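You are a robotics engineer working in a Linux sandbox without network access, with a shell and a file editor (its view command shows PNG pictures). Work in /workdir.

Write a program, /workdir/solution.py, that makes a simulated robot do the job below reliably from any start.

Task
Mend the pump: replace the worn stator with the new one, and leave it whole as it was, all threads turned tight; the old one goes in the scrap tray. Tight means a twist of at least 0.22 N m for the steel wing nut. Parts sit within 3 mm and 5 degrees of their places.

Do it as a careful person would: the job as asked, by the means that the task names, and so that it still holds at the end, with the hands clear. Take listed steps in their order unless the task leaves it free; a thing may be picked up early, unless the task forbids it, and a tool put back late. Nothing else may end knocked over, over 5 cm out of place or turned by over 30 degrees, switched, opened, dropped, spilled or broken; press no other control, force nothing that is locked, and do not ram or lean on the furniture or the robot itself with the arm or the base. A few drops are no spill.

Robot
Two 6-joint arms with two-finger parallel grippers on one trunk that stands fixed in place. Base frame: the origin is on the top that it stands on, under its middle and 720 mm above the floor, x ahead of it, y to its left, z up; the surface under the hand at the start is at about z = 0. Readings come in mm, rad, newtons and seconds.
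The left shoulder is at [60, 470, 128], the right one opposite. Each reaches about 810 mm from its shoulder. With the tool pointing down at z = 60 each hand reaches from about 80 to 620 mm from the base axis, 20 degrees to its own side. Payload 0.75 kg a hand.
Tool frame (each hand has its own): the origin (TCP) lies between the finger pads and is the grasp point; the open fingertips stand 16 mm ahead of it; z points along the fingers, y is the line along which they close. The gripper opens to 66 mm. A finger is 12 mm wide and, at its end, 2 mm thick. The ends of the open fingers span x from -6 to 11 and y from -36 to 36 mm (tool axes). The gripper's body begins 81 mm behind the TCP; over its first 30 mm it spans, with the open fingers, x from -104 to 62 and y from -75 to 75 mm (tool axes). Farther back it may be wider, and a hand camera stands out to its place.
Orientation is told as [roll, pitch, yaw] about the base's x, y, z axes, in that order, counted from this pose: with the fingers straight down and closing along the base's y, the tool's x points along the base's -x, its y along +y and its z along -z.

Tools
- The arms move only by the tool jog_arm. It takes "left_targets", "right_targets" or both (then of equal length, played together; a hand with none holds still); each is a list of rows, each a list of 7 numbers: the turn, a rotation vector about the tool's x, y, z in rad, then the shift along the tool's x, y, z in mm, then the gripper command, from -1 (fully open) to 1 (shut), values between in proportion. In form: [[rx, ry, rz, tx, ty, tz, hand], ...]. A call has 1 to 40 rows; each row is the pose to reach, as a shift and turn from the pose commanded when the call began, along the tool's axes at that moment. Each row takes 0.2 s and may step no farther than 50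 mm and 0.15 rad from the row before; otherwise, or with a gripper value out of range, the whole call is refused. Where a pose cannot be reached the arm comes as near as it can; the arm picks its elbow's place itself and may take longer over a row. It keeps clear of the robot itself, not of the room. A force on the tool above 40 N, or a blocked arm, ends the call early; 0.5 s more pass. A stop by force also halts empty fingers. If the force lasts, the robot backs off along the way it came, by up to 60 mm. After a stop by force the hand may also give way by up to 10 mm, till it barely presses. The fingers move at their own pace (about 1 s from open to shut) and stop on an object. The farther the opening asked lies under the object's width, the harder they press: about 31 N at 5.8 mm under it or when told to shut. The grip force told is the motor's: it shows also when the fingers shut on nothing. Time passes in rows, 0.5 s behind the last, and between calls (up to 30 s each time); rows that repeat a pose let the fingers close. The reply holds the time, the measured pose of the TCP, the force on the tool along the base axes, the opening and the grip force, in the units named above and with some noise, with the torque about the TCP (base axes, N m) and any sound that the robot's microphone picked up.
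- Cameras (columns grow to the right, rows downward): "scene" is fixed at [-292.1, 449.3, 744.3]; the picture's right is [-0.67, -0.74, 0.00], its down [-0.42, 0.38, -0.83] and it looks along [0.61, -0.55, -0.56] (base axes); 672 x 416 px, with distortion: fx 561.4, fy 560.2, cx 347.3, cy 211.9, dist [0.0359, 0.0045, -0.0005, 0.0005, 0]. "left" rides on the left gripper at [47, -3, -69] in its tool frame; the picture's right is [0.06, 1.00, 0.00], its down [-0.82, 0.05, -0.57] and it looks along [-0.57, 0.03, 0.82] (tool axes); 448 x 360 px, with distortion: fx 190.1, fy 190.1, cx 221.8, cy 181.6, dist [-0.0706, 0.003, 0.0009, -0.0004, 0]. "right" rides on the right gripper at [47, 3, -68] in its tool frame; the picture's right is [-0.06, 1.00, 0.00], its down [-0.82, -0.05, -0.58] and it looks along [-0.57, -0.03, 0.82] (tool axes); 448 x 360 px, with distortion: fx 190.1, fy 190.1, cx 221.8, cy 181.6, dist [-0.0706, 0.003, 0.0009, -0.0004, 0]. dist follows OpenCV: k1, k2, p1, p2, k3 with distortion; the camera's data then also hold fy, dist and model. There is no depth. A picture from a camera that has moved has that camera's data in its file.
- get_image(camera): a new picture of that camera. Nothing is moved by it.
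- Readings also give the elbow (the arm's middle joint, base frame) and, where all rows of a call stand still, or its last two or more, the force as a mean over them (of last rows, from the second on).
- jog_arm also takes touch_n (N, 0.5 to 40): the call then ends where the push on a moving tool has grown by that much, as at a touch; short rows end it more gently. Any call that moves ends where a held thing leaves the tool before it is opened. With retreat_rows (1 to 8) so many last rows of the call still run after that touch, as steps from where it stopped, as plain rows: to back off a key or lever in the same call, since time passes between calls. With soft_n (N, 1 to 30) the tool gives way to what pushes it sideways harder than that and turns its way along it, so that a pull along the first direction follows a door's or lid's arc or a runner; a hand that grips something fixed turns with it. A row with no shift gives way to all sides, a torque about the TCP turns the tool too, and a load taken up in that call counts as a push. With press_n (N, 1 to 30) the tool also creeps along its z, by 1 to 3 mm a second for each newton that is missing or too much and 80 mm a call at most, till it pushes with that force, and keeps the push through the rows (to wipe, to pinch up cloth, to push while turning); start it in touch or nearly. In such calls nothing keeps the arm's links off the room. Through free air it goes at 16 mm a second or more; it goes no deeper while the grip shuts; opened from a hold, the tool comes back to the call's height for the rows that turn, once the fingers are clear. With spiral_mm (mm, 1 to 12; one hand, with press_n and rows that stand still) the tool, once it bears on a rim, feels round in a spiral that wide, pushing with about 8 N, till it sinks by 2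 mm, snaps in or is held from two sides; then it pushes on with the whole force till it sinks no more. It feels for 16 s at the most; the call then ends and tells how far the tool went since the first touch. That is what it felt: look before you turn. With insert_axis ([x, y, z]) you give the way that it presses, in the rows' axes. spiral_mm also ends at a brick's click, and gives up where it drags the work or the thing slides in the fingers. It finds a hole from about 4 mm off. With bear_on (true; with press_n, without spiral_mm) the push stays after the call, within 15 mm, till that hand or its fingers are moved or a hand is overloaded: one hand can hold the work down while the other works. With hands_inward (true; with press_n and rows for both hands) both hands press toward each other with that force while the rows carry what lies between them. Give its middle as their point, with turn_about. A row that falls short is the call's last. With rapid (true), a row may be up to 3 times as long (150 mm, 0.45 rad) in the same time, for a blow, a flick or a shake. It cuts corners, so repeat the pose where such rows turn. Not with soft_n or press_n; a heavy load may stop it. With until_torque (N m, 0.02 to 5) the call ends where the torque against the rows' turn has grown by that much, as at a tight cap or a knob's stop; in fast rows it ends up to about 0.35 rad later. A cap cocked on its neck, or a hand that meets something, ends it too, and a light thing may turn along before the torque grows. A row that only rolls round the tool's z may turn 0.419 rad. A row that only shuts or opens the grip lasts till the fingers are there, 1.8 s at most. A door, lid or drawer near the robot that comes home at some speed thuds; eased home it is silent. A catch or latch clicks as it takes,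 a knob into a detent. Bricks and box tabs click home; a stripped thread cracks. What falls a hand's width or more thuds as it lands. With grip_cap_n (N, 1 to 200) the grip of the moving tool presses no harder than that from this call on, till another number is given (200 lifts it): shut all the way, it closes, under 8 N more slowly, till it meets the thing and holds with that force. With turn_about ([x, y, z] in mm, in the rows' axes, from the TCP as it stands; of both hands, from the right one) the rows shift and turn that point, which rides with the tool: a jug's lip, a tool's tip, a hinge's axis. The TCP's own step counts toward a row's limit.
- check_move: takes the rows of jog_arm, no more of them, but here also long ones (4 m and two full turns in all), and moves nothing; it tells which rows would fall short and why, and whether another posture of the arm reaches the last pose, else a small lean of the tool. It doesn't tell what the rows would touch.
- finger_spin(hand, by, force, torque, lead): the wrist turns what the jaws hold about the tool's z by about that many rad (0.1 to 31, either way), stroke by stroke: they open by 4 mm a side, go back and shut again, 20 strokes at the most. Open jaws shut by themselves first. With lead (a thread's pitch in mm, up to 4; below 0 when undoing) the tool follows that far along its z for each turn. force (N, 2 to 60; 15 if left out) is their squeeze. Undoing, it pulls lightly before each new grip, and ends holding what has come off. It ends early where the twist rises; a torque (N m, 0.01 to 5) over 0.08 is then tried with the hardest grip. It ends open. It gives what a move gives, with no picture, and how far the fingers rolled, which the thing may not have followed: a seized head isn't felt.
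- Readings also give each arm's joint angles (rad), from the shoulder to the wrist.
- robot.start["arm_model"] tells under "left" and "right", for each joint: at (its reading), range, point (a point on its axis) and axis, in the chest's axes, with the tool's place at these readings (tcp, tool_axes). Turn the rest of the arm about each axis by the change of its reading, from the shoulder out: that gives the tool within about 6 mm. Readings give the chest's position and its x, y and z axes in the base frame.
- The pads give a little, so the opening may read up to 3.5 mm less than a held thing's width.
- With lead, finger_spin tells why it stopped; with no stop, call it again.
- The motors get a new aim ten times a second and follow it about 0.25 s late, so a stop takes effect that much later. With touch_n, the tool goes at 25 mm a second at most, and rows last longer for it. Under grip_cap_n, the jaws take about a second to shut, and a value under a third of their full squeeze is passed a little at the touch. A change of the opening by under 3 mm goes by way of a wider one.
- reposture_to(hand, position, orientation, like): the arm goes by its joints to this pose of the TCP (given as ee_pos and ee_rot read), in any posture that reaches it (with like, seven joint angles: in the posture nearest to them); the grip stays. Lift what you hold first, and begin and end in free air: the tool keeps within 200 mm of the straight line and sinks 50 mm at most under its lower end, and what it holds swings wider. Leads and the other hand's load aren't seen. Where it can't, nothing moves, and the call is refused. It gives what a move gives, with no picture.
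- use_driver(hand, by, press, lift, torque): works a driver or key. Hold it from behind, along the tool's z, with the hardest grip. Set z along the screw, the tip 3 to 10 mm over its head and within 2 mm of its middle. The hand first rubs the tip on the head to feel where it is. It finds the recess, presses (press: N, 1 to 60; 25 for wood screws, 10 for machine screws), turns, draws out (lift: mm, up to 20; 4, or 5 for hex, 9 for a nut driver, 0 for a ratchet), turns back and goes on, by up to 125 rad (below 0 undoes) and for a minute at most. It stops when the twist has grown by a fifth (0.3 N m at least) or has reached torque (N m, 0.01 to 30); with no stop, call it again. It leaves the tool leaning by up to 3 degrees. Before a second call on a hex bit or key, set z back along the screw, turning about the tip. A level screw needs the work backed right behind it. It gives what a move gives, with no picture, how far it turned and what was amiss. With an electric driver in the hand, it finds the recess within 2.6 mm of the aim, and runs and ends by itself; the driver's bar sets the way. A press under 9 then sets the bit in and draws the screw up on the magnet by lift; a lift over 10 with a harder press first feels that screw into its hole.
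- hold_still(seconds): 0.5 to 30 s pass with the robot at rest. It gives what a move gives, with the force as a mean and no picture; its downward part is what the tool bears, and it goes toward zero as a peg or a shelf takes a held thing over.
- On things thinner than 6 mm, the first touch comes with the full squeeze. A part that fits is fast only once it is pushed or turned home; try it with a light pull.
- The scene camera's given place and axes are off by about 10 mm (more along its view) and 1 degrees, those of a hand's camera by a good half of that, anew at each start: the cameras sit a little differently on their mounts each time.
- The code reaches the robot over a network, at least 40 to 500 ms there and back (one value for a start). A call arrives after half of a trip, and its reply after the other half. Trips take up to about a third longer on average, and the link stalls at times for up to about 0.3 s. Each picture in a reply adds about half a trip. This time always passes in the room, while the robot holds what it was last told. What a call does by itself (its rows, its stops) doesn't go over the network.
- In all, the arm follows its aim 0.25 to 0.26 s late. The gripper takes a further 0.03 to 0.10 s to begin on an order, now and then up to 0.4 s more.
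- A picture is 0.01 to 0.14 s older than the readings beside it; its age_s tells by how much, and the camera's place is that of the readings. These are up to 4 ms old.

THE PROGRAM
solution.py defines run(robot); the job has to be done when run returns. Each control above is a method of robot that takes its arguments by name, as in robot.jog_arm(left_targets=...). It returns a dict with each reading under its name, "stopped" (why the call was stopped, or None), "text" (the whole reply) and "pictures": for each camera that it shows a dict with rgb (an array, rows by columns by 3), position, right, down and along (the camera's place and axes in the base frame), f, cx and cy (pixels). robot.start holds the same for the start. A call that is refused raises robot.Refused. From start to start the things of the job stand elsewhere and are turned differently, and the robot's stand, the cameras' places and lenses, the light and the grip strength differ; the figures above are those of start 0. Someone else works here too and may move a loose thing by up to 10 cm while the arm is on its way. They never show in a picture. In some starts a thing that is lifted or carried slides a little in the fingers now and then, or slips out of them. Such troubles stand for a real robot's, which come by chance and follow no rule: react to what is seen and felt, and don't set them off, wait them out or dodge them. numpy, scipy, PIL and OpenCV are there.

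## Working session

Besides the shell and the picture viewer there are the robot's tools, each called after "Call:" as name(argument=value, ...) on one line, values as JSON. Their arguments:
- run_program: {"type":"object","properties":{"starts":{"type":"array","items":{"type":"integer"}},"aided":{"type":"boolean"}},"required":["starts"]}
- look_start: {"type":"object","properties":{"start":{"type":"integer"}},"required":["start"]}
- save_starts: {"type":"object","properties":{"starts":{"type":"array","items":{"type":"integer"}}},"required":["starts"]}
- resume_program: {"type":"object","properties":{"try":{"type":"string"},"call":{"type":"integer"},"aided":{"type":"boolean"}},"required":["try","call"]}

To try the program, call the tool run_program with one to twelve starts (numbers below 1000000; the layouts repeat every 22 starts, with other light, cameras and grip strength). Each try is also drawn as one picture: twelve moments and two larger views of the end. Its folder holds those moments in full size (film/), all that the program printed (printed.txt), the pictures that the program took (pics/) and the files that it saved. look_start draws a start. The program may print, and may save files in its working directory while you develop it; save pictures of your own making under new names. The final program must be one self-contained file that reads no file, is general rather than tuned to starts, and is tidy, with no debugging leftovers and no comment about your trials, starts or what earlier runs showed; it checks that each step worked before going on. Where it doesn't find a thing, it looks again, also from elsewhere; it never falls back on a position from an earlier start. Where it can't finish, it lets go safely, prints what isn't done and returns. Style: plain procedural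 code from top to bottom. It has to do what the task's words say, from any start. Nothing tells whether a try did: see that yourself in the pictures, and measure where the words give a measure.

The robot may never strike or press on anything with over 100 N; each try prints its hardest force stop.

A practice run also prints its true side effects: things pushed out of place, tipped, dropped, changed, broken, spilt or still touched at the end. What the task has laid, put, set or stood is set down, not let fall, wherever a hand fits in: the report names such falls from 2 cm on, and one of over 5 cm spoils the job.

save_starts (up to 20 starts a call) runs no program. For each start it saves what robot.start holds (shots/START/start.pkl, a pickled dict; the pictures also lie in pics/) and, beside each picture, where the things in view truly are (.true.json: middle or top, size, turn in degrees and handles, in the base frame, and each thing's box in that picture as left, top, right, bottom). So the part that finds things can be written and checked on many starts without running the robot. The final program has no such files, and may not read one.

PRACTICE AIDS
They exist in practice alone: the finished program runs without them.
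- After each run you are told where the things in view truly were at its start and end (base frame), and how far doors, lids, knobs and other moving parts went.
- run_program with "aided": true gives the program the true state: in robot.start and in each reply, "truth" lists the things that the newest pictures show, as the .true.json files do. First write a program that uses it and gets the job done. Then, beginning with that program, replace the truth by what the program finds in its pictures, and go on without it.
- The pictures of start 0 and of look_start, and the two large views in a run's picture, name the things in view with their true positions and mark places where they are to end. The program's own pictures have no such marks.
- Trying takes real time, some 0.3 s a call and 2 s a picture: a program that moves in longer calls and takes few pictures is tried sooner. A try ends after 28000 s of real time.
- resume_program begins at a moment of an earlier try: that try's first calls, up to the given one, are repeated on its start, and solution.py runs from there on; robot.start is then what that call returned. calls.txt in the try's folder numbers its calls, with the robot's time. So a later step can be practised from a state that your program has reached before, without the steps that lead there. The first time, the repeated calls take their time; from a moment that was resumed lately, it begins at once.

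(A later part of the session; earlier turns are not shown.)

```bash
cd /workdir; cat src/a_geom.py src/b_shapes.py src/c_parts.py
```

```text
import cv2
import numpy as np
from scipy.spatial.transform import Rotation

# ---------------------------------------------------------------- geometry

DOWN = np.diag([-1.0, 1.0, -1.0])       # tool axes with the fingers straight down
UP = np.array([0.0, 0.0, 1.0])


def frame(axes=np.eye(3), place=(0, 0, 0)):
    pose = np.eye(4)
    pose[:3, :3] = axes
    pose[:3, 3] = place
    return pose


def shift(x=0.0, y=0.0, z=0.0):
    return frame(place=(x, y, z))


def turn(vector):
    return frame(cv2.Rodrigues(np.array(vector, float))[0])


def spin(angle):
    return turn([0.0, 0.0, angle])


def twist(q):
    """The pose for a rotation vector followed by a shift."""
    return shift(*q[3:6]) @ turn(q[:3])


def untwist(pose):
    return np.r_[Rotation.from_matrix(pose[:3, :3]).as_rotvec(), pose[:3, 3]]


def inverse(pose):
    return frame(pose[:3, :3].T, -pose[:3, :3].T @ pose[:3, 3])


def carry(pose, points):
    return np.asarray(points, float) @ pose[:3, :3].T + pose[:3, 3]


def yaw_of(pose):
    return float(np.arctan2(pose[1, 0] - pose[0, 1], pose[0, 0] + pose[1, 1]))


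def length(vector):
    return float(np.linalg.norm(vector))


def wrap(angle, period=2 * np.pi):
    return (angle + period / 2) % period - period / 2


def grid(*axes):
    return np.stack(np.meshgrid(*axes, indexing="ij"), axis=-1).reshape(-1, len(axes))


def twists(qs):
    poses = np.tile(np.eye(4), (len(qs), 1, 1))
    poses[:, :3, :3] = Rotation.from_rotvec(qs[:, :3]).as_matrix()
    poses[:, :3, 3] = qs[:, 3:]
    return poses


def project(picture, points):
    """Pixels of points given in the camera's frame."""
    depth = np.maximum(points[:, 2], 1.0)
    x, y = points[:, 0] / depth, points[:, 1] / depth
    k1, k2, p1, p2, k3 = picture["dist"]
    r2 = np.minimum(x * x + y * y, 3.5)
    gain = 1 + r2 * (k1 + r2 * (k2 + r2 * k3))
    u = x * gain + 2 * p1 * x * y + p2 * (r2 + 2 * x * x)
    v = y * gain + 2 * p2 * x * y + p1 * (r2 + 2 * y * y)
    return np.c_[picture["f"] * u + picture["cx"], picture["fy"] * v + picture["cy"]]


def rays(picture, pixels):
    """Directions, in the camera's frame, that pixels look along."""
    pixels = np.asarray(pixels, float).reshape(-1, 2)
    scale = np.array([picture["f"], picture["fy"]])
    flat = (pixels - [picture["cx"], picture["cy"]]) / scale
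    for _ in range(12):
        flat = flat + (pixels - project(picture, 10 * np.c_[flat, np.ones(len(flat))])) / scale
    return np.c_[flat, np.ones(len(flat))]


def on_plane(picture, camera, pixels, height):
    """Where pixels meet the level plane at that height."""
    ways = rays(picture, pixels) @ camera[:3, :3].T
    reach = (height - camera[2, 3]) / np.minimum(ways[:, 2], -1e-3)
    return camera[:3, 3] + ways * reach[:, None]


def told_camera(picture):
    axes = np.array([picture["right"], picture["down"], picture["along"]], float).T
    return frame(Rotation.from_matrix(axes).as_matrix(), picture["position"])
# ---------------------------------------------------------------- shapes
# A shape holds sample points on its edges with their tangents, upright barrels (whose outline
# depends on the view) and convex solids that hide what lies behind them.

SKIN = 0.25     # solids are shrunk by this much, so that they do not hide their own edges


def shape(edges=(), barrels=(), solids=()):
    return {"edges": np.vstack([np.zeros((0, 6)), *edges]), "barrels": list(barrels),
            "solids": list(solids)}


def placed(edges, pose):
    return np.c_[carry(pose, edges[:, :3]), edges[:, 3:] @ pose[:3, :3].T]


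def line(a, b, count):
    a, b = np.array(a, float), np.array(b, float)
    along = (np.arange(count)[:, None] + 0.5) / count
    return np.c_[a + along * (b - a), np.tile((b - a) / length(b - a), (count, 1))]


def circle(radius, z, count, x=0.0, y=0.0):
    a = (np.arange(count) + 0.5) * 2 * np.pi / count
    return np.c_[x + radius * np.cos(a), y + radius * np.sin(a), z + 0 * a,
                 -np.sin(a), np.cos(a), 0 * a]


def outline(corners, z, counts):
    ends = zip(corners, np.roll(corners, -1, axis=0), counts)
    return np.vstack([line([*a, z], [*b, z], n) for a, b, n in ends if n])


def prism(corners, z0, z1, pose=np.eye(4)):
    """The faces of a convex upright prism whose corners run anticlockwise."""
    corners = np.array(corners, float)
    sides = np.roll(corners, -1, axis=0) - corners
    normals = np.c_[sides[:, 1], -sides[:, 0]] / np.linalg.norm(sides, axis=1)[:, None]
    faces = np.c_[normals, np.zeros(len(corners)), np.sum(normals * corners, axis=1)]
    faces = np.vstack([faces, [0, 0, 1, z1], [0, 0, -1, -z0]])
    normals = faces[:, :3] @ pose[:3, :3].T
    return np.c_[normals, faces[:, 3] + normals @ pose[:3, 3] - SKIN]


def drum(radius, z0, z1, x=0.0, y=0.0, sides=20):
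    return prism(circle(radius, 0, sides, x, y)[:, :2], z0, z1)


def rectangle(x, y):
    return np.array([[x, -y], [x, y], [-x, y], [-x, -y]], float)


def lozenge(quarter):
    """The outline of a two-bolt flange that lies along y, from its corners in one quarter."""
    quarter = np.array(quarter, float)
    half = np.vstack([quarter[::-1] * [1, -1], quarter])
    return np.vstack([half, -half])
# ---------------------------------------------------------------- the things of the job
# The pump's frame lies on the bench under the rotor, with the rods along y and the inlet along x.
# A loose part's frame lies in the middle of its underside. Sizes are in mm.

ROD_Y = 62.0
ROD_TOP = 150.6
ROTOR_TOP = 125.7
SEAT = {"stator": 44.0, "ring": 116.0, "flange": 128.0, "nut": 140.0}
ENTRY = {"stator": ROTOR_TOP, "ring": ROTOR_TOP, "flange": ROD_TOP, "nut": ROD_TOP}
FINGERTIP = np.array([3.0, 0.0, 18.5])


def pump_shape():
    plate, body = rectangle(59.4, 94.4), lozenge([(36.0, 5.0), (12.0, 75.4)])
    runs = [20, 0, 20, 4] * 2
    rods = (-ROD_Y, ROD_Y)
    return shape(
        [outline(plate, 7.4, [40, 28, 40, 28]), outline(body, 44.0, runs), outline(body, 33.0, runs),
         circle(39.7, 8.6, 40), circle(10.1, ROTOR_TOP, 20)] + [circle(2.5, 151.2, 8, 0, y) for y in rods],
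        [(0, y, 3.95, 46, 148, 26) for y in rods],
        [prism(plate, 0, 7.4), prism(body, 33, 44), drum(28, 0, 33, sides=12),
         drum(13.5, 44, 122, sides=10)] + [drum(3.95, 44, 149.5, 0, y, 8) for y in rods])


def stator_shape():
    return shape([circle(25.9, 0, 40), circle(25.9, 72, 44), circle(22.6, 72, 36), circle(14.3, 72, 28)],
                 [(0, 0, 25.9, 2, 70, 18)], [drum(25.9, 0, 72)])


def ring_shape():
    return shape([circle(25.85, 0.3, 40), circle(25.85, 12.1, 48), circle(14.3, 12.1, 32)],
                 [(0, 0, 25.85, 1, 11, 4)], [drum(25.85, 0.3, 12.1)])


def flange_shape():
    plate = lozenge([(26.0, 4.3), (9.5, 71.4), (4.3, 75.7)])
    runs = [2, 20, 3, 20, 2, 3] * 2
    return shape([outline(plate, 0.3, runs), outline(plate, 12, runs), circle(15.9, 12, 24),
                  circle(15.9, 50, 32), circle(10.9, 51.2, 24)]
                 + [circle(4.7, 12, 16, 0, y) for y in (-ROD_Y, ROD_Y)],
                 [(0, 0, 15.9, 14, 34, 8)], [prism(plate, 0.3, 12), drum(15.9, 12, 50)])


def tray_shape():
    rim, floor, runs = rectangle(78.3, 64.0), rectangle(73.3, 58.5), [20, 26] * 2
    walls = [rectangle(1, 64) + [x, 0] for x in (-77, 77)] + [rectangle(78, 1) + [0, y] for y in (-62.5, 62.5)]
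    return shape([outline(rim, 38, runs), outline(rim, 0.5, runs), outline(floor, 4, runs)], [],
                 [prism(wall, 0, 38) for wall in walls] + [prism(floor, 0, 4)])


def nut_shape():
    wing = np.array([[8.9, 4.0], [19.9, 13.5], [19.9, 20.4], [17.1, 22.6], [11.0, 22.6], [6.3, 11.35]])
    edges = [circle(7.95, 11.35, 24), circle(7.95, 0, 20), circle(4.24, 11.35, 12)]
    solids = [drum(7.95, 0, 11.35, sides=12)]
    for side in (0, np.pi):
        upright = spin(side) @ frame([[0, 0, 1], [1, 0, 0], [0, 1, 0]])
        rim = np.vstack([outline(wing, x, [6, 3, 2, 3, 6, 0]) for x in (-1.95, 1.95)]
                        + [line([*corner, -1.95], [*corner, 1.95], 2) for corner in wing[1:5]])
        edges.append(placed(rim, upright))
        solids.append(prism(wing, -1.95, 1.95, upright))
    return shape(edges, [(0, 0, 7.95, 1, 10, 4)], solids)


def finger_shape(opening):
    """The outline edges of both fingers, in the tool's frame."""
    edges = np.vstack([line([-4.07, 0.68, 12], [-26.72, 7.03, -50], 30),
                       line([8.74, 3.43, 15], [15.69, 18.86, -20], 24),
                       line([7.0, 0.1, 18.57], [-1.0, 0.0, 18.34], 8)]) + [0, opening / 2, 0, 0, 0, 0]
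    return shape([edges, edges * [1, -1, 1, 1, -1, 1]])


def finger_mask(picture, mount, opening):
    """The pixels that the fingers cover, with a margin."""
    blade = np.array([[8, 0, 18.6], [-2, 0, 18.4], [8, 2, 18.6], [-30, 8, -60], [-30, 34, -60],
                      [19, 27, -38], [19, 5, -38]], float)
    knuckle = np.array([[x, y, z] for x, z in ((17, -26), (25, -38), (29, -50), (-25, -60))
                        for y in (5, 34)], float)
    mask = np.zeros(picture["rgb"].shape[:2], np.uint8)
    for side in (-1, 1):
        for corners in (blade, knuckle):
            corners = carry(inverse(mount), (corners + [0, opening / 2, 0]) * [1, side, 1])
            points = np.vstack([corners + t * (corner - corners)
                                for corner in corners for t in (0.1, 0.25, 0.5, 1)])
            hull = cv2.convexHull(project(picture, points[points[:, 2] > 4]).astype(np.int32))
            cv2.fillConvexPoly(mask, hull, 1)
    return cv2.dilate(mask, cv2.getStructuringElement(cv2.MORPH_ELLIPSE, (7, 7))) > 0


def hand_points(opening):
    """Points on the surfaces of the gripper that could meet something, in the tool's frame."""
    levels = [(18.5, -2, 8, 2), (0, -8, 12, 10), (-20, -16, 17, 19), (-40, -23, 27, 28), (-60, -30, 29, 34)]
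    fingers = [[x, side * (opening / 2 + y), z] for z, back, front, thick in levels for side in (-1, 1)
               for x in np.linspace(back, front, 3) for y in (0, thick / 2, thick)]
    return np.vstack([fingers, grid([45, 58, 70], [-22, -7, 7, 22], [-56]),
                      grid(np.linspace(-104, 70, 11), np.linspace(-75, 75, 9), [-81])])


SHAPES = {"pump": pump_shape(), "stator": stator_shape(), "ring": ring_shape(),
          "flange": flange_shape(), "nut": nut_shape(), "tray": tray_shape()}

# The turn after which a thing looks the same (0: round), and its height.
PERIOD = {"stator": 0.0, "ring": 0.0, "flange": np.pi, "nut": np.pi, "tray": np.pi}
HEIGHT = {"stator": 72.0, "ring": 12.0, "flange": 51.0, "nut": 23.0, "tray": 40.0}

# The room that things take up, as rounded blocks: middle, half sizes, rounding, top.
BULK = {"pump": [(0, 0, 60, 95, 0, 9), (0, 0, 0, 20, 38, 44), (0, 0, 0, 62, 16, 44), (0, 0, 72, 0, 14, 40),
                 (0, 0, 0, 0, 14, ROTOR_TOP), (0, -ROD_Y, 0, 0, 4, ROD_TOP), (0, ROD_Y, 0, 0, 4, ROD_TOP)],
        "stator": [(0, 0, 0, 0, 26, 72)], "ring": [(0, 0, 0, 0, 26, 12)], "nut": [(0, 0, 0, 12, 8, 23)],
        "flange": [(0, 0, 0, 62, 14, 12), (0, 0, 0, 14, 26, 12), (0, 0, 0, 0, 16, 51)],
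        "tray": [(0, 0, 76, 61, 0, 4), (-76, 0, 0, 61, 3, 40), (76, 0, 0, 61, 3, 40),
                 (0, -61, 76, 0, 3, 40), (0, 61, 76, 0, 3, 40)],
        "trunk": [(0, 0, 0, 0, 62, 40), (0, 0, 0, 0, 45, 110), (0, 0, 0, 0, 28, 600)]}
```

```bash
cd /workdir; cat src/d_fit.py src/e_arm.py
```

```text
# ---------------------------------------------------------------- fitting shapes to pictures

def hidden(points, eye, solids):
    """Which points have one of the solids between them and the eye."""
    covered = np.zeros(len(points), bool)
    for faces in solids:
        start = points @ faces[:, :3].T - faces[:, 3]
        slope = (eye @ faces[:, :3].T - faces[:, 3]) - start
        cut = -start / np.where(np.abs(slope) < 1e-9, 1e-9, slope)
        enter = np.where(slope < 0, cut, 0.0).max(axis=1)
        leave = np.where(slope >= 0, cut, 1.0).min(axis=1)
        covered |= np.maximum(enter, 0.0) < np.minimum(leave, 1.0)
    return covered


def edges_from(body, eye):
    """All edge samples of a shape, with its barrels' outlines as seen from the eye."""
    edges = [body["edges"]]
    for x, y, radius, z0, z1, count in body["barrels"]:
        bearing = np.arctan2(eye[1] - y, eye[0] - x)
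        half = np.arccos(min(radius / max(np.hypot(eye[0] - x, eye[1] - y), 1e-6), 1.0))
        for a in (bearing - half, bearing + half):
            u, v = x + radius * np.cos(a), y + radius * np.sin(a)
            edges.append(line([u, v, z0], [u, v, z1], count))
    return np.vstack(edges)


def facing(scene):
    """For each (shape, pose in the camera's frame) of the scene, the edge samples not hidden."""
    backs = [inverse(pose) for _, pose in scene]
    seen = []
    for (body, pose), back in zip(scene, backs):
        edges = edges_from(body, back[:3, 3])
        for (other, _), to_other in zip(scene, backs):
            points = carry(to_other @ pose, edges[:, :3])
            edges = edges[~hidden(points, to_other[:3, 3], other["solids"])]
        seen.append(edges)
    return seen


def shown(picture, points):
    """Which points, given in the camera's frame, are in the picture and clear of the fingers."""
    height, width = picture["rgb"].shape[:2]
    pixels = project(picture, points)
    keep = (points[:, 2] > 20) & np.all((pixels > 3) & (pixels < [width - 4, height - 4]), axis=1)
    if "blind" in picture:
        u, v = pixels[keep].round().astype(int).T
        keep[keep] = ~picture["blind"][v, u]
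    return keep


def in_sight(picture, scene):
    return [edges[shown(picture, carry(pose, edges[:, :3]))]
            for edges, (_, pose) in zip(facing(scene), scene)]


def pixels_of(picture, scene, seen, ahead=0.0):
    points = [carry(pose, e[:, :3] + ahead * e[:, 3:]) for (_, pose), e in zip(scene, seen)]
    return project(picture, np.vstack(points))


def normals_of(picture, scene, seen, pixels):
    along = pixels_of(picture, scene, seen, 0.1) - pixels
    along /= np.maximum(np.linalg.norm(along, axis=1), 1e-9)[:, None]
    return np.c_[-along[:, 1], along[:, 0]]


def edge_width(grey):
    """How many pixels the strong edges of an image take to rise."""
    slope = np.hypot(cv2.Sobel(grey, cv2.CV_32F, 1, 0), cv2.Sobel(grey, cv2.CV_32F, 0, 1)) / 8
    span = cv2.morphologyEx(grey, cv2.MORPH_GRADIENT, np.ones((7, 7)))
    strong = (span > 45) & (slope > 0.95 * cv2.dilate(slope, np.ones((3, 3))))
    return float(np.median(span[strong] / slope[strong])) if strong.sum() > 20 else 0.0


def tones(picture):
    """The picture's colours, evened out so that an edge counts alike in any light and focus."""
    if "tones" not in picture:
        image = np.sqrt(picture["rgb"].astype(np.float32) + 8)
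        image *= 100 / np.median(image[:len(image) // 2])
        grey = image.mean(axis=2, keepdims=True)
        image = cv2.GaussianBlur(grey + 1.6 * (image - grey), (0, 0), 0.5)
        sharpening = float(np.clip(0.48 * (edge_width(image.mean(axis=2)) ** 2 - 4.8), 0, 4))
        picture["tones"] = image + sharpening * (image - cv2.GaussianBlur(image, (0, 0), 1.0))
    return picture["tones"]


def contrast_across(picture, pixels, normals, steps):
    """How sharply the colour changes at these steps along each sample's normal."""
    grid = np.r_[steps[0] - 0.5, steps, steps[-1] + 0.5]
    line_of = pixels[:, None] + grid[None, :, None] * normals[:, None]
    along = np.c_[normals[:, 1], -normals[:, 0]][:, None]
    profile = 0
    for aside in (-1.2, -0.4, 0.4, 1.2):
        spots = (line_of + aside * along).astype(np.float32)
        profile = profile + cv2.remap(tones(picture), spots, None, cv2.INTER_CUBIC,
                                      borderMode=cv2.BORDER_REPLICATE) / 4
    return np.linalg.norm(profile[:, 2:] - profile[:, :-2], axis=2) / np.sqrt(3)


def nearest_edges(picture, pixels, normals, reach):
    """The offset of the likeliest picture edge from each sample, and a weight for it."""
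    span = np.ceil(2 * reach + 1)
    steps = np.arange(-span, span + 0.1, 0.5)
    sharp = contrast_across(picture, pixels, normals, steps)
    before, here, after = sharp[:, :-2], sharp[:, 1:-1], sharp[:, 2:]
    peak = (here > before) & (here >= after) & (here > 1.2)
    offsets = steps[1:-1] + 0.25 * (before - after) / np.minimum(before - 2 * here + after, -1e-6) * peak
    worth = peak * here / (here + 5.0)
    best = np.argmax(worth * np.exp(-0.5 * (offsets / reach) ** 2), axis=1)
    rows = np.arange(len(pixels))
    return offsets[rows, best], worth[rows, best]


def fit(pictures, scenes_at, spread, reaches=(4, 3, 2, 1.5, 1, 1), start=None):
    """Finds the q for which the shapes of scenes_at(q), one scene a picture, lie on the edges.

    spread is how far each entry of q is expected from zero. Returns q and, for each shape of the
    first picture, how many samples are in view and what share of them lies on an edge."""
    spread = np.asarray(spread, float)
    q = np.zeros(len(spread)) if start is None else np.array(start, float)
    nudges = np.diag(spread * 1e-3)
    for reach in reaches:
        scenes = scenes_at(q)
        nudged = [scenes_at(q + nudge) for nudge in nudges]
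        slopes, offsets, worths, counts = [], [], [], []
        for k, (picture, scene) in enumerate(zip(pictures, scenes)):
            seen = in_sight(picture, scene)
            counts.append([len(e) for e in seen])
            if not sum(counts[-1]):
                continue
            pixels = pixels_of(picture, scene, seen)
            normals = normals_of(picture, scene, seen, pixels)
            offset, worth = nearest_edges(picture, pixels, normals, reach)
            slopes.append(np.array([np.sum((pixels_of(picture, other[k], seen) - pixels) * normals, axis=1)
                                    for other in nudged]).T * 1e3)
            offsets.append(offset)
            worths.append(worth)
        if not sum(counts[0]):
            return q, [(0, 0.0)] * len(counts[0])
        slope, offset, worth = np.vstack(slopes), np.concatenate(offsets), np.concatenate(worths)
        step = np.zeros(len(q))
        for width in (reach, 0.7 * reach, 0.5 * reach, 0.5 * reach):
            weight = worth / (1 + ((offset - slope @ step) / width) ** 2) ** 2 / max(reach, 1.0) ** 2
            step = np.linalg.solve((slope.T * weight) @ slope + np.eye(len(q)),
                                   (slope.T * weight) @ offset - q / spread)
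        q = q + step * spread
    match = np.minimum(worth / 0.5, 1.0) * np.exp(-0.5 * ((offset - slope @ step) / 0.7) ** 2)
    pieces = np.split(match, np.cumsum(counts[0]))[:-1]
    return q, [(len(piece), float(piece.mean()) if len(piece) else 0.0) for piece in pieces]


def grain(picture, blur):
    """For each pixel, the way that its edge runs (as a doubled angle), scaled by how clear it is."""
    if ("grain", blur) not in picture:
        smooth = cv2.GaussianBlur(tones(picture), (0, 0), blur)
        gx, gy = (cv2.Sobel(smooth, cv2.CV_32F, *way) * blur / 8 for way in ((1, 0), (0, 1)))
        xx, xy, yy = (gx * gx).sum(axis=2), (gx * gy).sum(axis=2), (gy * gy).sum(axis=2)
        picture["grain", blur] = np.dstack([yy - xx, -2 * xy]) / (xx + yy + 12.0 * blur)[:, :, None]
        if "blind" in picture:
            picture["grain", blur][picture["blind"]] = 0
    return picture["grain", blur]


def edge_scores(picture, edges, poses, blur=1.0):
    """For each pose (in the camera's frame), how well the edge samples run along picture edges."""
    scores = []
    for batch in np.array_split(np.array(poses), len(poses) // 400 + 1):
        points = edges[:, :3] @ batch[:, :3, :3].transpose(0, 2, 1) + batch[:, None, :3, 3]
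        ahead = points + 0.1 * edges[:, 3:] @ batch[:, :3, :3].transpose(0, 2, 1)
        pixels = project(picture, points.reshape(-1, 3))
        du, dv = (project(picture, ahead.reshape(-1, 3)) - pixels).T
        heading = np.c_[du * du - dv * dv, 2 * du * dv] / (du * du + dv * dv + 1e-12)[:, None]
        spots = pixels.reshape(len(batch), -1, 2).astype(np.float32)
        found = cv2.remap(grain(picture, blur), spots, None, cv2.INTER_LINEAR)
        scores.append((found * heading.reshape(found.shape)).sum(axis=2).mean(axis=1))
    return np.concatenate(scores)
# ---------------------------------------------------------------- the arms
# The motors' readings differ from the truth by an offset in each joint, a sag and a shift of the
# arm's foot. These are worked out from pictures of the pump, so poses here are true ones.

JOINTS = [0, 1, 3, 4, 5, 6]
STRETCH = 597.0         # from shoulder to wrist, with the elbow still a little bent
HAND_LENGTH = 200.0     # from wrist to TCP
ERROR_SPREAD = np.r_[[0.035] * 6, [12.0, 12.0, 8.0], [0.02] * 2, [0.003] * 2, [0.01], [0.5] * 2, [2.0]]


def new_arm(job, name):
    start = job["reply"]
    model = start["arm_model"][name]
    chest = frame(Rotation.from_matrix(np.transpose(start["chest axes"])).as_matrix(),
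                  start["chest position"])
    axes = np.array(model["axis"])[JOINTS] @ chest[:3, :3].T
    tool = frame(Rotation.from_matrix(np.transpose(model["tool_axes"])).as_matrix(), model["tcp"])
    arm = {"job": job, "name": name, "side": 1 if name == "left" else -1,
           "zero": np.array(model["at"])[JOINTS], "range": np.array(model["range"])[JOINTS],
           "axes": axes / np.linalg.norm(axes, axis=1)[:, None],
           "points": carry(chest, np.array(model["point"])[JOINTS]), "tool": chest @ tool,
           "errors": np.zeros(len(ERROR_SPREAD)), "fixes": [], "grip": -1.0, "held": None}
    arm["aim"] = read_pose(arm)
    arm["mount"] = inverse(arm["aim"]) @ told_camera(start["pictures"][name])
    return arm


def reading(arm, name):
    return np.array(arm["job"]["reply"][f"{arm['name']}_{name}"], float)


def opening_of(arm):
    return float(reading(arm, "opening"))


def read_pose(arm):
    axes = Rotation.from_euler("xyz", reading(arm, "ee_rot")).as_matrix() @ DOWN
    return frame(axes, reading(arm, "ee_pos"))


def chain(arm, joints):
    """The tool's pose at these joint angles, and its turn and shift for each joint's turn."""
    pose, axes, points = np.eye(4), [], []
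    for axis, point, angle in zip(arm["axes"], arm["points"], joints - arm["zero"]):
        axes.append(pose[:3, :3] @ axis)
        points.append(carry(pose, point))
        step = turn(axis * angle)
        step[:3, 3] = point - step[:3, :3] @ point
        pose = pose @ step
    pose = pose @ arm["tool"]
    return pose, np.c_[axes, np.cross(axes, pose[:3, 3] - np.array(points))].T


def gap(pose, goal):
    """The turn and shift, along the base's axes, that lead from one pose to the other."""
    return np.r_[cv2.Rodrigues(goal[:3, :3] @ pose[:3, :3].T)[0].ravel(), goal[:3, 3] - pose[:3, 3]]


def solve(pose_at, arm, goal, joints):
    """The joint angles, near the given ones, at which pose_at gives the goal."""
    scale = np.array([200.0] * 3 + [1.0] * 3)
    for _ in range(40):
        miss = gap(pose_at(joints), goal) * scale
        if length(miss) < 0.01:
            break
        slopes = chain(arm, joints)[1] * scale[:, None]
        step = np.linalg.solve(slopes.T @ slopes + 20 * np.eye(6), slopes.T @ miss)
        joints = joints + step * min(1.0, 0.4 / np.abs(step).max())
        joints[:5] = np.clip(joints[:5], arm["range"][:5, 0] + 0.05, arm["range"][:5, 1] - 0.05)
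    return joints


def motor_joints(arm, pose):
    """The joint angles for a pose as the motors would read it."""
    return solve(lambda q: chain(arm, q)[0], arm, pose, reading(arm, "joint angles")[JOINTS])


def joints_now(arm):
    return motor_joints(arm, read_pose(arm))


def modelled_pose(arm, joints, errors):
    bends = errors[:6].copy()
    bends[1] += errors[9] * np.sin(joints[1])
    bends[2] += errors[10] * np.sin(joints[1] + joints[2])
    return shift(*errors[6:9]) @ chain(arm, joints + bends)[0] @ twist(errors[11:])


def true_pose(arm, joints):
    """Where the tool truly is at these readings: the model, and what it left at nearby fixes."""
    pose = modelled_pose(arm, joints, arm["errors"])
    if not arm["fixes"]:
        return pose
    apart = (arm["fix_joints"] - joints) / [0.15, 0.2, 0.3, 0.4, 0.4, 0.8]
    weights = np.exp(-0.5 * (apart ** 2).sum(axis=1)) * arm["fix_weights"]
    rest = weights @ arm["fix_rests"] / (weights.sum() + 0.02)
    return frame(turn(rest[:3])[:3, :3] @ pose[:3, :3], pose[:3, 3] + rest[3:])


def tool_pose(arm):
    return true_pose(arm, joints_now(arm))


def learn(arm, pose):
    """Takes in that the tool is now truly at this pose."""
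    arm["fixes"].append((joints_now(arm), pose))
    joints = np.array([q for q, _ in arm["fixes"]])
    age = np.arange(len(joints))[::-1]
    crowd = np.exp(-0.5 * (((joints[:, None] - joints) / 0.15) ** 2).sum(axis=2))
    chosen = [k for k in range(len(joints)) if crowd[k, k + 1:].sum() < 0.8]
    noise = np.array([0.003] * 3 + [0.6] * 3)

    def rests(errors, among):
        return np.array([gap(modelled_pose(arm, joints[k], errors), arm["fixes"][k][1]) for k in among])

    for _ in range(3 if len(joints) < 4 else 1):
        miss = rests(arm["errors"], chosen) / noise
        slopes = np.array([(miss - rests(arm["errors"] + nudge, chosen) / noise).ravel() * 1e3
                           for nudge in np.diag(ERROR_SPREAD * 1e-3)])
        trust = np.repeat(1 / (1 + (miss ** 2).sum(axis=1) / 60) if len(joints) > 6 else np.ones(len(miss)), 6)
        step = np.linalg.solve((slopes * trust) @ slopes.T + np.eye(len(slopes)),
                               (slopes * trust) @ miss.ravel() - arm["errors"] / ERROR_SPREAD)
        arm["errors"] = arm["errors"] + step * ERROR_SPREAD
    arm["fix_joints"] = joints
    arm["fix_rests"] = rests(arm["errors"], range(len(joints)))
    arm["fix_weights"] = 0.3 ** np.minimum(age, 3)


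def joints_for(arm, goal, near=None):
    """The readings at which the tool is truly at the goal."""
    if near is None:
        near = joints_now(arm)
    joints = solve(lambda q: true_pose(arm, q), arm, goal, near)
    joints[5] = wrap(joints[5])
    return joints


def shoulder(arm):
    return arm["points"][1] + arm["errors"][6:9]


def slack(arm, pose):
    """How much farther the arm could stretch than it must for this pose."""
    return STRETCH - length(carry(pose, [0, 0, -HAND_LENGTH]) - shoulder(arm))


def bearing(arm, place):
    """The heading from the shoulder to a place; the hand has it with the wrist at its middle."""
    return float(np.arctan2(*(np.array(place)[:2] - shoulder(arm)[:2])[::-1]))


def heading_of(pose):
    return float(np.arctan2(-pose[0, 1], pose[1, 1]))


def wrist_for(arm, pose):
    return wrap(bearing(arm, pose[:3, 3]) - heading_of(pose))


def call(job, tool, **arguments):
    job["reply"] = getattr(job["robot"], tool)(**arguments)
    return job["reply"]


def grip_for(opening):
    return float(np.clip(1 - opening / 33.0, -1, 1))


def play(arm, poses, grips=None, **options):
    """Sends the arm through these poses, given as the motors would read them, a row each."""
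    grips = [arm["grip"]] * len(poses) if grips is None else grips
    while poses:
        rows = []
        for pose, grip in zip(poses[:40], grips):
            row = untwist(inverse(arm["aim"]) @ pose)
            if length(row[:3]) > 2.8:
                break
            rows.append([float(value) for value in (*row, grip)])
        reply = call(arm["job"], "jog_arm", **{arm["name"] + "_targets": rows}, **options)
        arm["aim"], arm["grip"] = poses[len(rows) - 1], rows[-1][6]
        poses, grips = poses[len(rows):], grips[len(rows):]
        if reply["stopped"]:
            arm["aim"] = read_pose(arm)
            break
    return reply["stopped"]


def way_to(arm, start, end, pace):
    """Rows from the joint angles start to end, along which the tool's middle goes straight."""
    first, last = chain(arm, start)[0], chain(arm, end)[0]
    roll = (end[5] - start[5]) * np.sign(arm["axes"][5] @ arm["tool"][:3, 2])
    swing = untwist(inverse(first) @ last @ spin(-roll))[:3]
    count = int(max(length(last[:3, 3] - first[:3, 3]) / pace,
                    length(swing + [0, 0, roll]) / 0.12, length(swing) / 0.12, abs(roll) / 0.2)) + 1
    while True:
        poses = [frame((first @ turn(swing * t) @ spin(roll * t))[:3, :3],
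                       first[:3, 3] + t * (last[:3, 3] - first[:3, 3]))
                 for t in np.arange(count + 1) / count]
        if max(length(gap(a, b)[:3]) for a, b in zip(poses, poses[1:])) < 0.13:
            return poses[1:]
        count += 1


def move(arm, *goals):
    """Moves the tool straight from goal to goal."""
    joints, poses = motor_joints(arm, arm["aim"]), []
    for goal in goals:
        end = joints_for(arm, goal, joints)
        poses += way_to(arm, joints, end, 25.0) + [chain(arm, end)[0]]
        joints = end
    return play(arm, poses) if poses else None


def set_jaws(arm, opening, rows=2, **options):
    play(arm, [arm["aim"]] * rows, [grip_for(opening)] * rows, **options)
    return float(reading(arm, "opening"))


def pointing(place, heading, lean=0.0):
    """A tool pose whose camera looks toward the heading, the fingers leaning that way too."""
    return shift(*place) @ spin(heading) @ turn([0, -lean, 0]) @ frame(DOWN)


def nudge(arm, goal):
    """One short step: shifts the aim by what the joints lack of the goal."""
    wanted = joints_for(arm, goal)
    aim = chain(arm, motor_joints(arm, arm["aim"]) + wanted - joints_now(arm))[0]
    middle = chain(arm, wanted)[0][:3, 3]
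    aim[:3, 3] = middle + np.clip(aim[:3, 3] - middle, [-9, -9, -30], [9, 9, 40])
    return play(arm, way_to(arm, motor_joints(arm, arm["aim"]), motor_joints(arm, aim), 25.0) + [aim])


def miss_of(arm, goal):
    """How far the tool is beside the goal and above it."""
    offset = tool_pose(arm)[:3, 3] - goal[:3, 3]
    return length(offset[:2]), offset[2]


def push(arm):
    return float(reading(arm, "contact_force")[2])


def lower(arm, goal, limit=6.0, beyond=-1.0):
    """Comes down on the goal in ever shorter steps, each making up for the miss of the last.

    Ends that far beyond the goal, or where something bears the hand with more than limit.
    Returns the height left above the goal."""
    forces = [push(arm)]
    for _ in range(45):
        above = miss_of(arm, goal)[1]
        if above < -beyond:
            break
        step = np.clip(0.55 * above, 3.0 if beyond > 0 else 1.5, 12.0)
        nudge(arm, shift(z=above - step) @ goal)
        gone = above - miss_of(arm, goal)[1]
        borne = push(arm) - np.median(forces[:6])
        trace('      lower', miss_of(arm, goal), 'F', reading(arm, 'contact_force'), 'borne', borne)  #dev
        if arm["job"]["reply"]["stopped"] or borne > (limit if gone < 0.6 * step else limit + 5):
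            break
        if gone > 0.6 * step:
            forces.append(push(arm))
    return miss_of(arm, goal)[1]


def rise(arm, height):
    """Goes straight up by about that much, or as far as the arm reaches."""
    goal = shift(z=height) @ tool_pose(arm)
    while slack(arm, goal) < -5 and goal[2, 3] > tool_pose(arm)[2, 3]:
        goal = shift(z=-3) @ goal
    for _ in range(12):
        below = -miss_of(arm, goal)[1]
        if below < 4 or nudge(arm, shift(z=min(20 - below, 2)) @ goal):
            break


def wrist(arm, pose=None):
    """How far a pose, or else the aim, is rolled about the fingers from the wrist's middle."""
    joints = motor_joints(arm, arm["aim"] if pose is None else pose)
    return float(joints[5] * np.sign(arm["axes"][5] @ arm["tool"][:3, 2]))


def roll(arm, marks, pace=0.41, **options):
    """Rolls the hand through marks: (wrist angle, advance along the fingers, opening)."""
    start, rows, last = wrist(arm), [], (0.0, 0.0)
    for angle, advance, opening in marks:
        count = int(abs(angle - start - last[0]) / pace) + 1
        steps = np.linspace(last, (angle - start, advance), count + 1)[1:]
        rows += [[0.0, 0.0, float(a), 0.0, 0.0, float(z), grip_for(opening)] for a, z in steps]
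        last = steps[-1]
    reply = call(arm["job"], "jog_arm", **{arm["name"] + "_targets": rows}, **options)
    arm["aim"] = read_pose(arm) if reply["stopped"] else arm["aim"] @ twist(np.array(rows[-1][:6]))
    arm["grip"] = rows[-1][6]
    return reply["stopped"]
```

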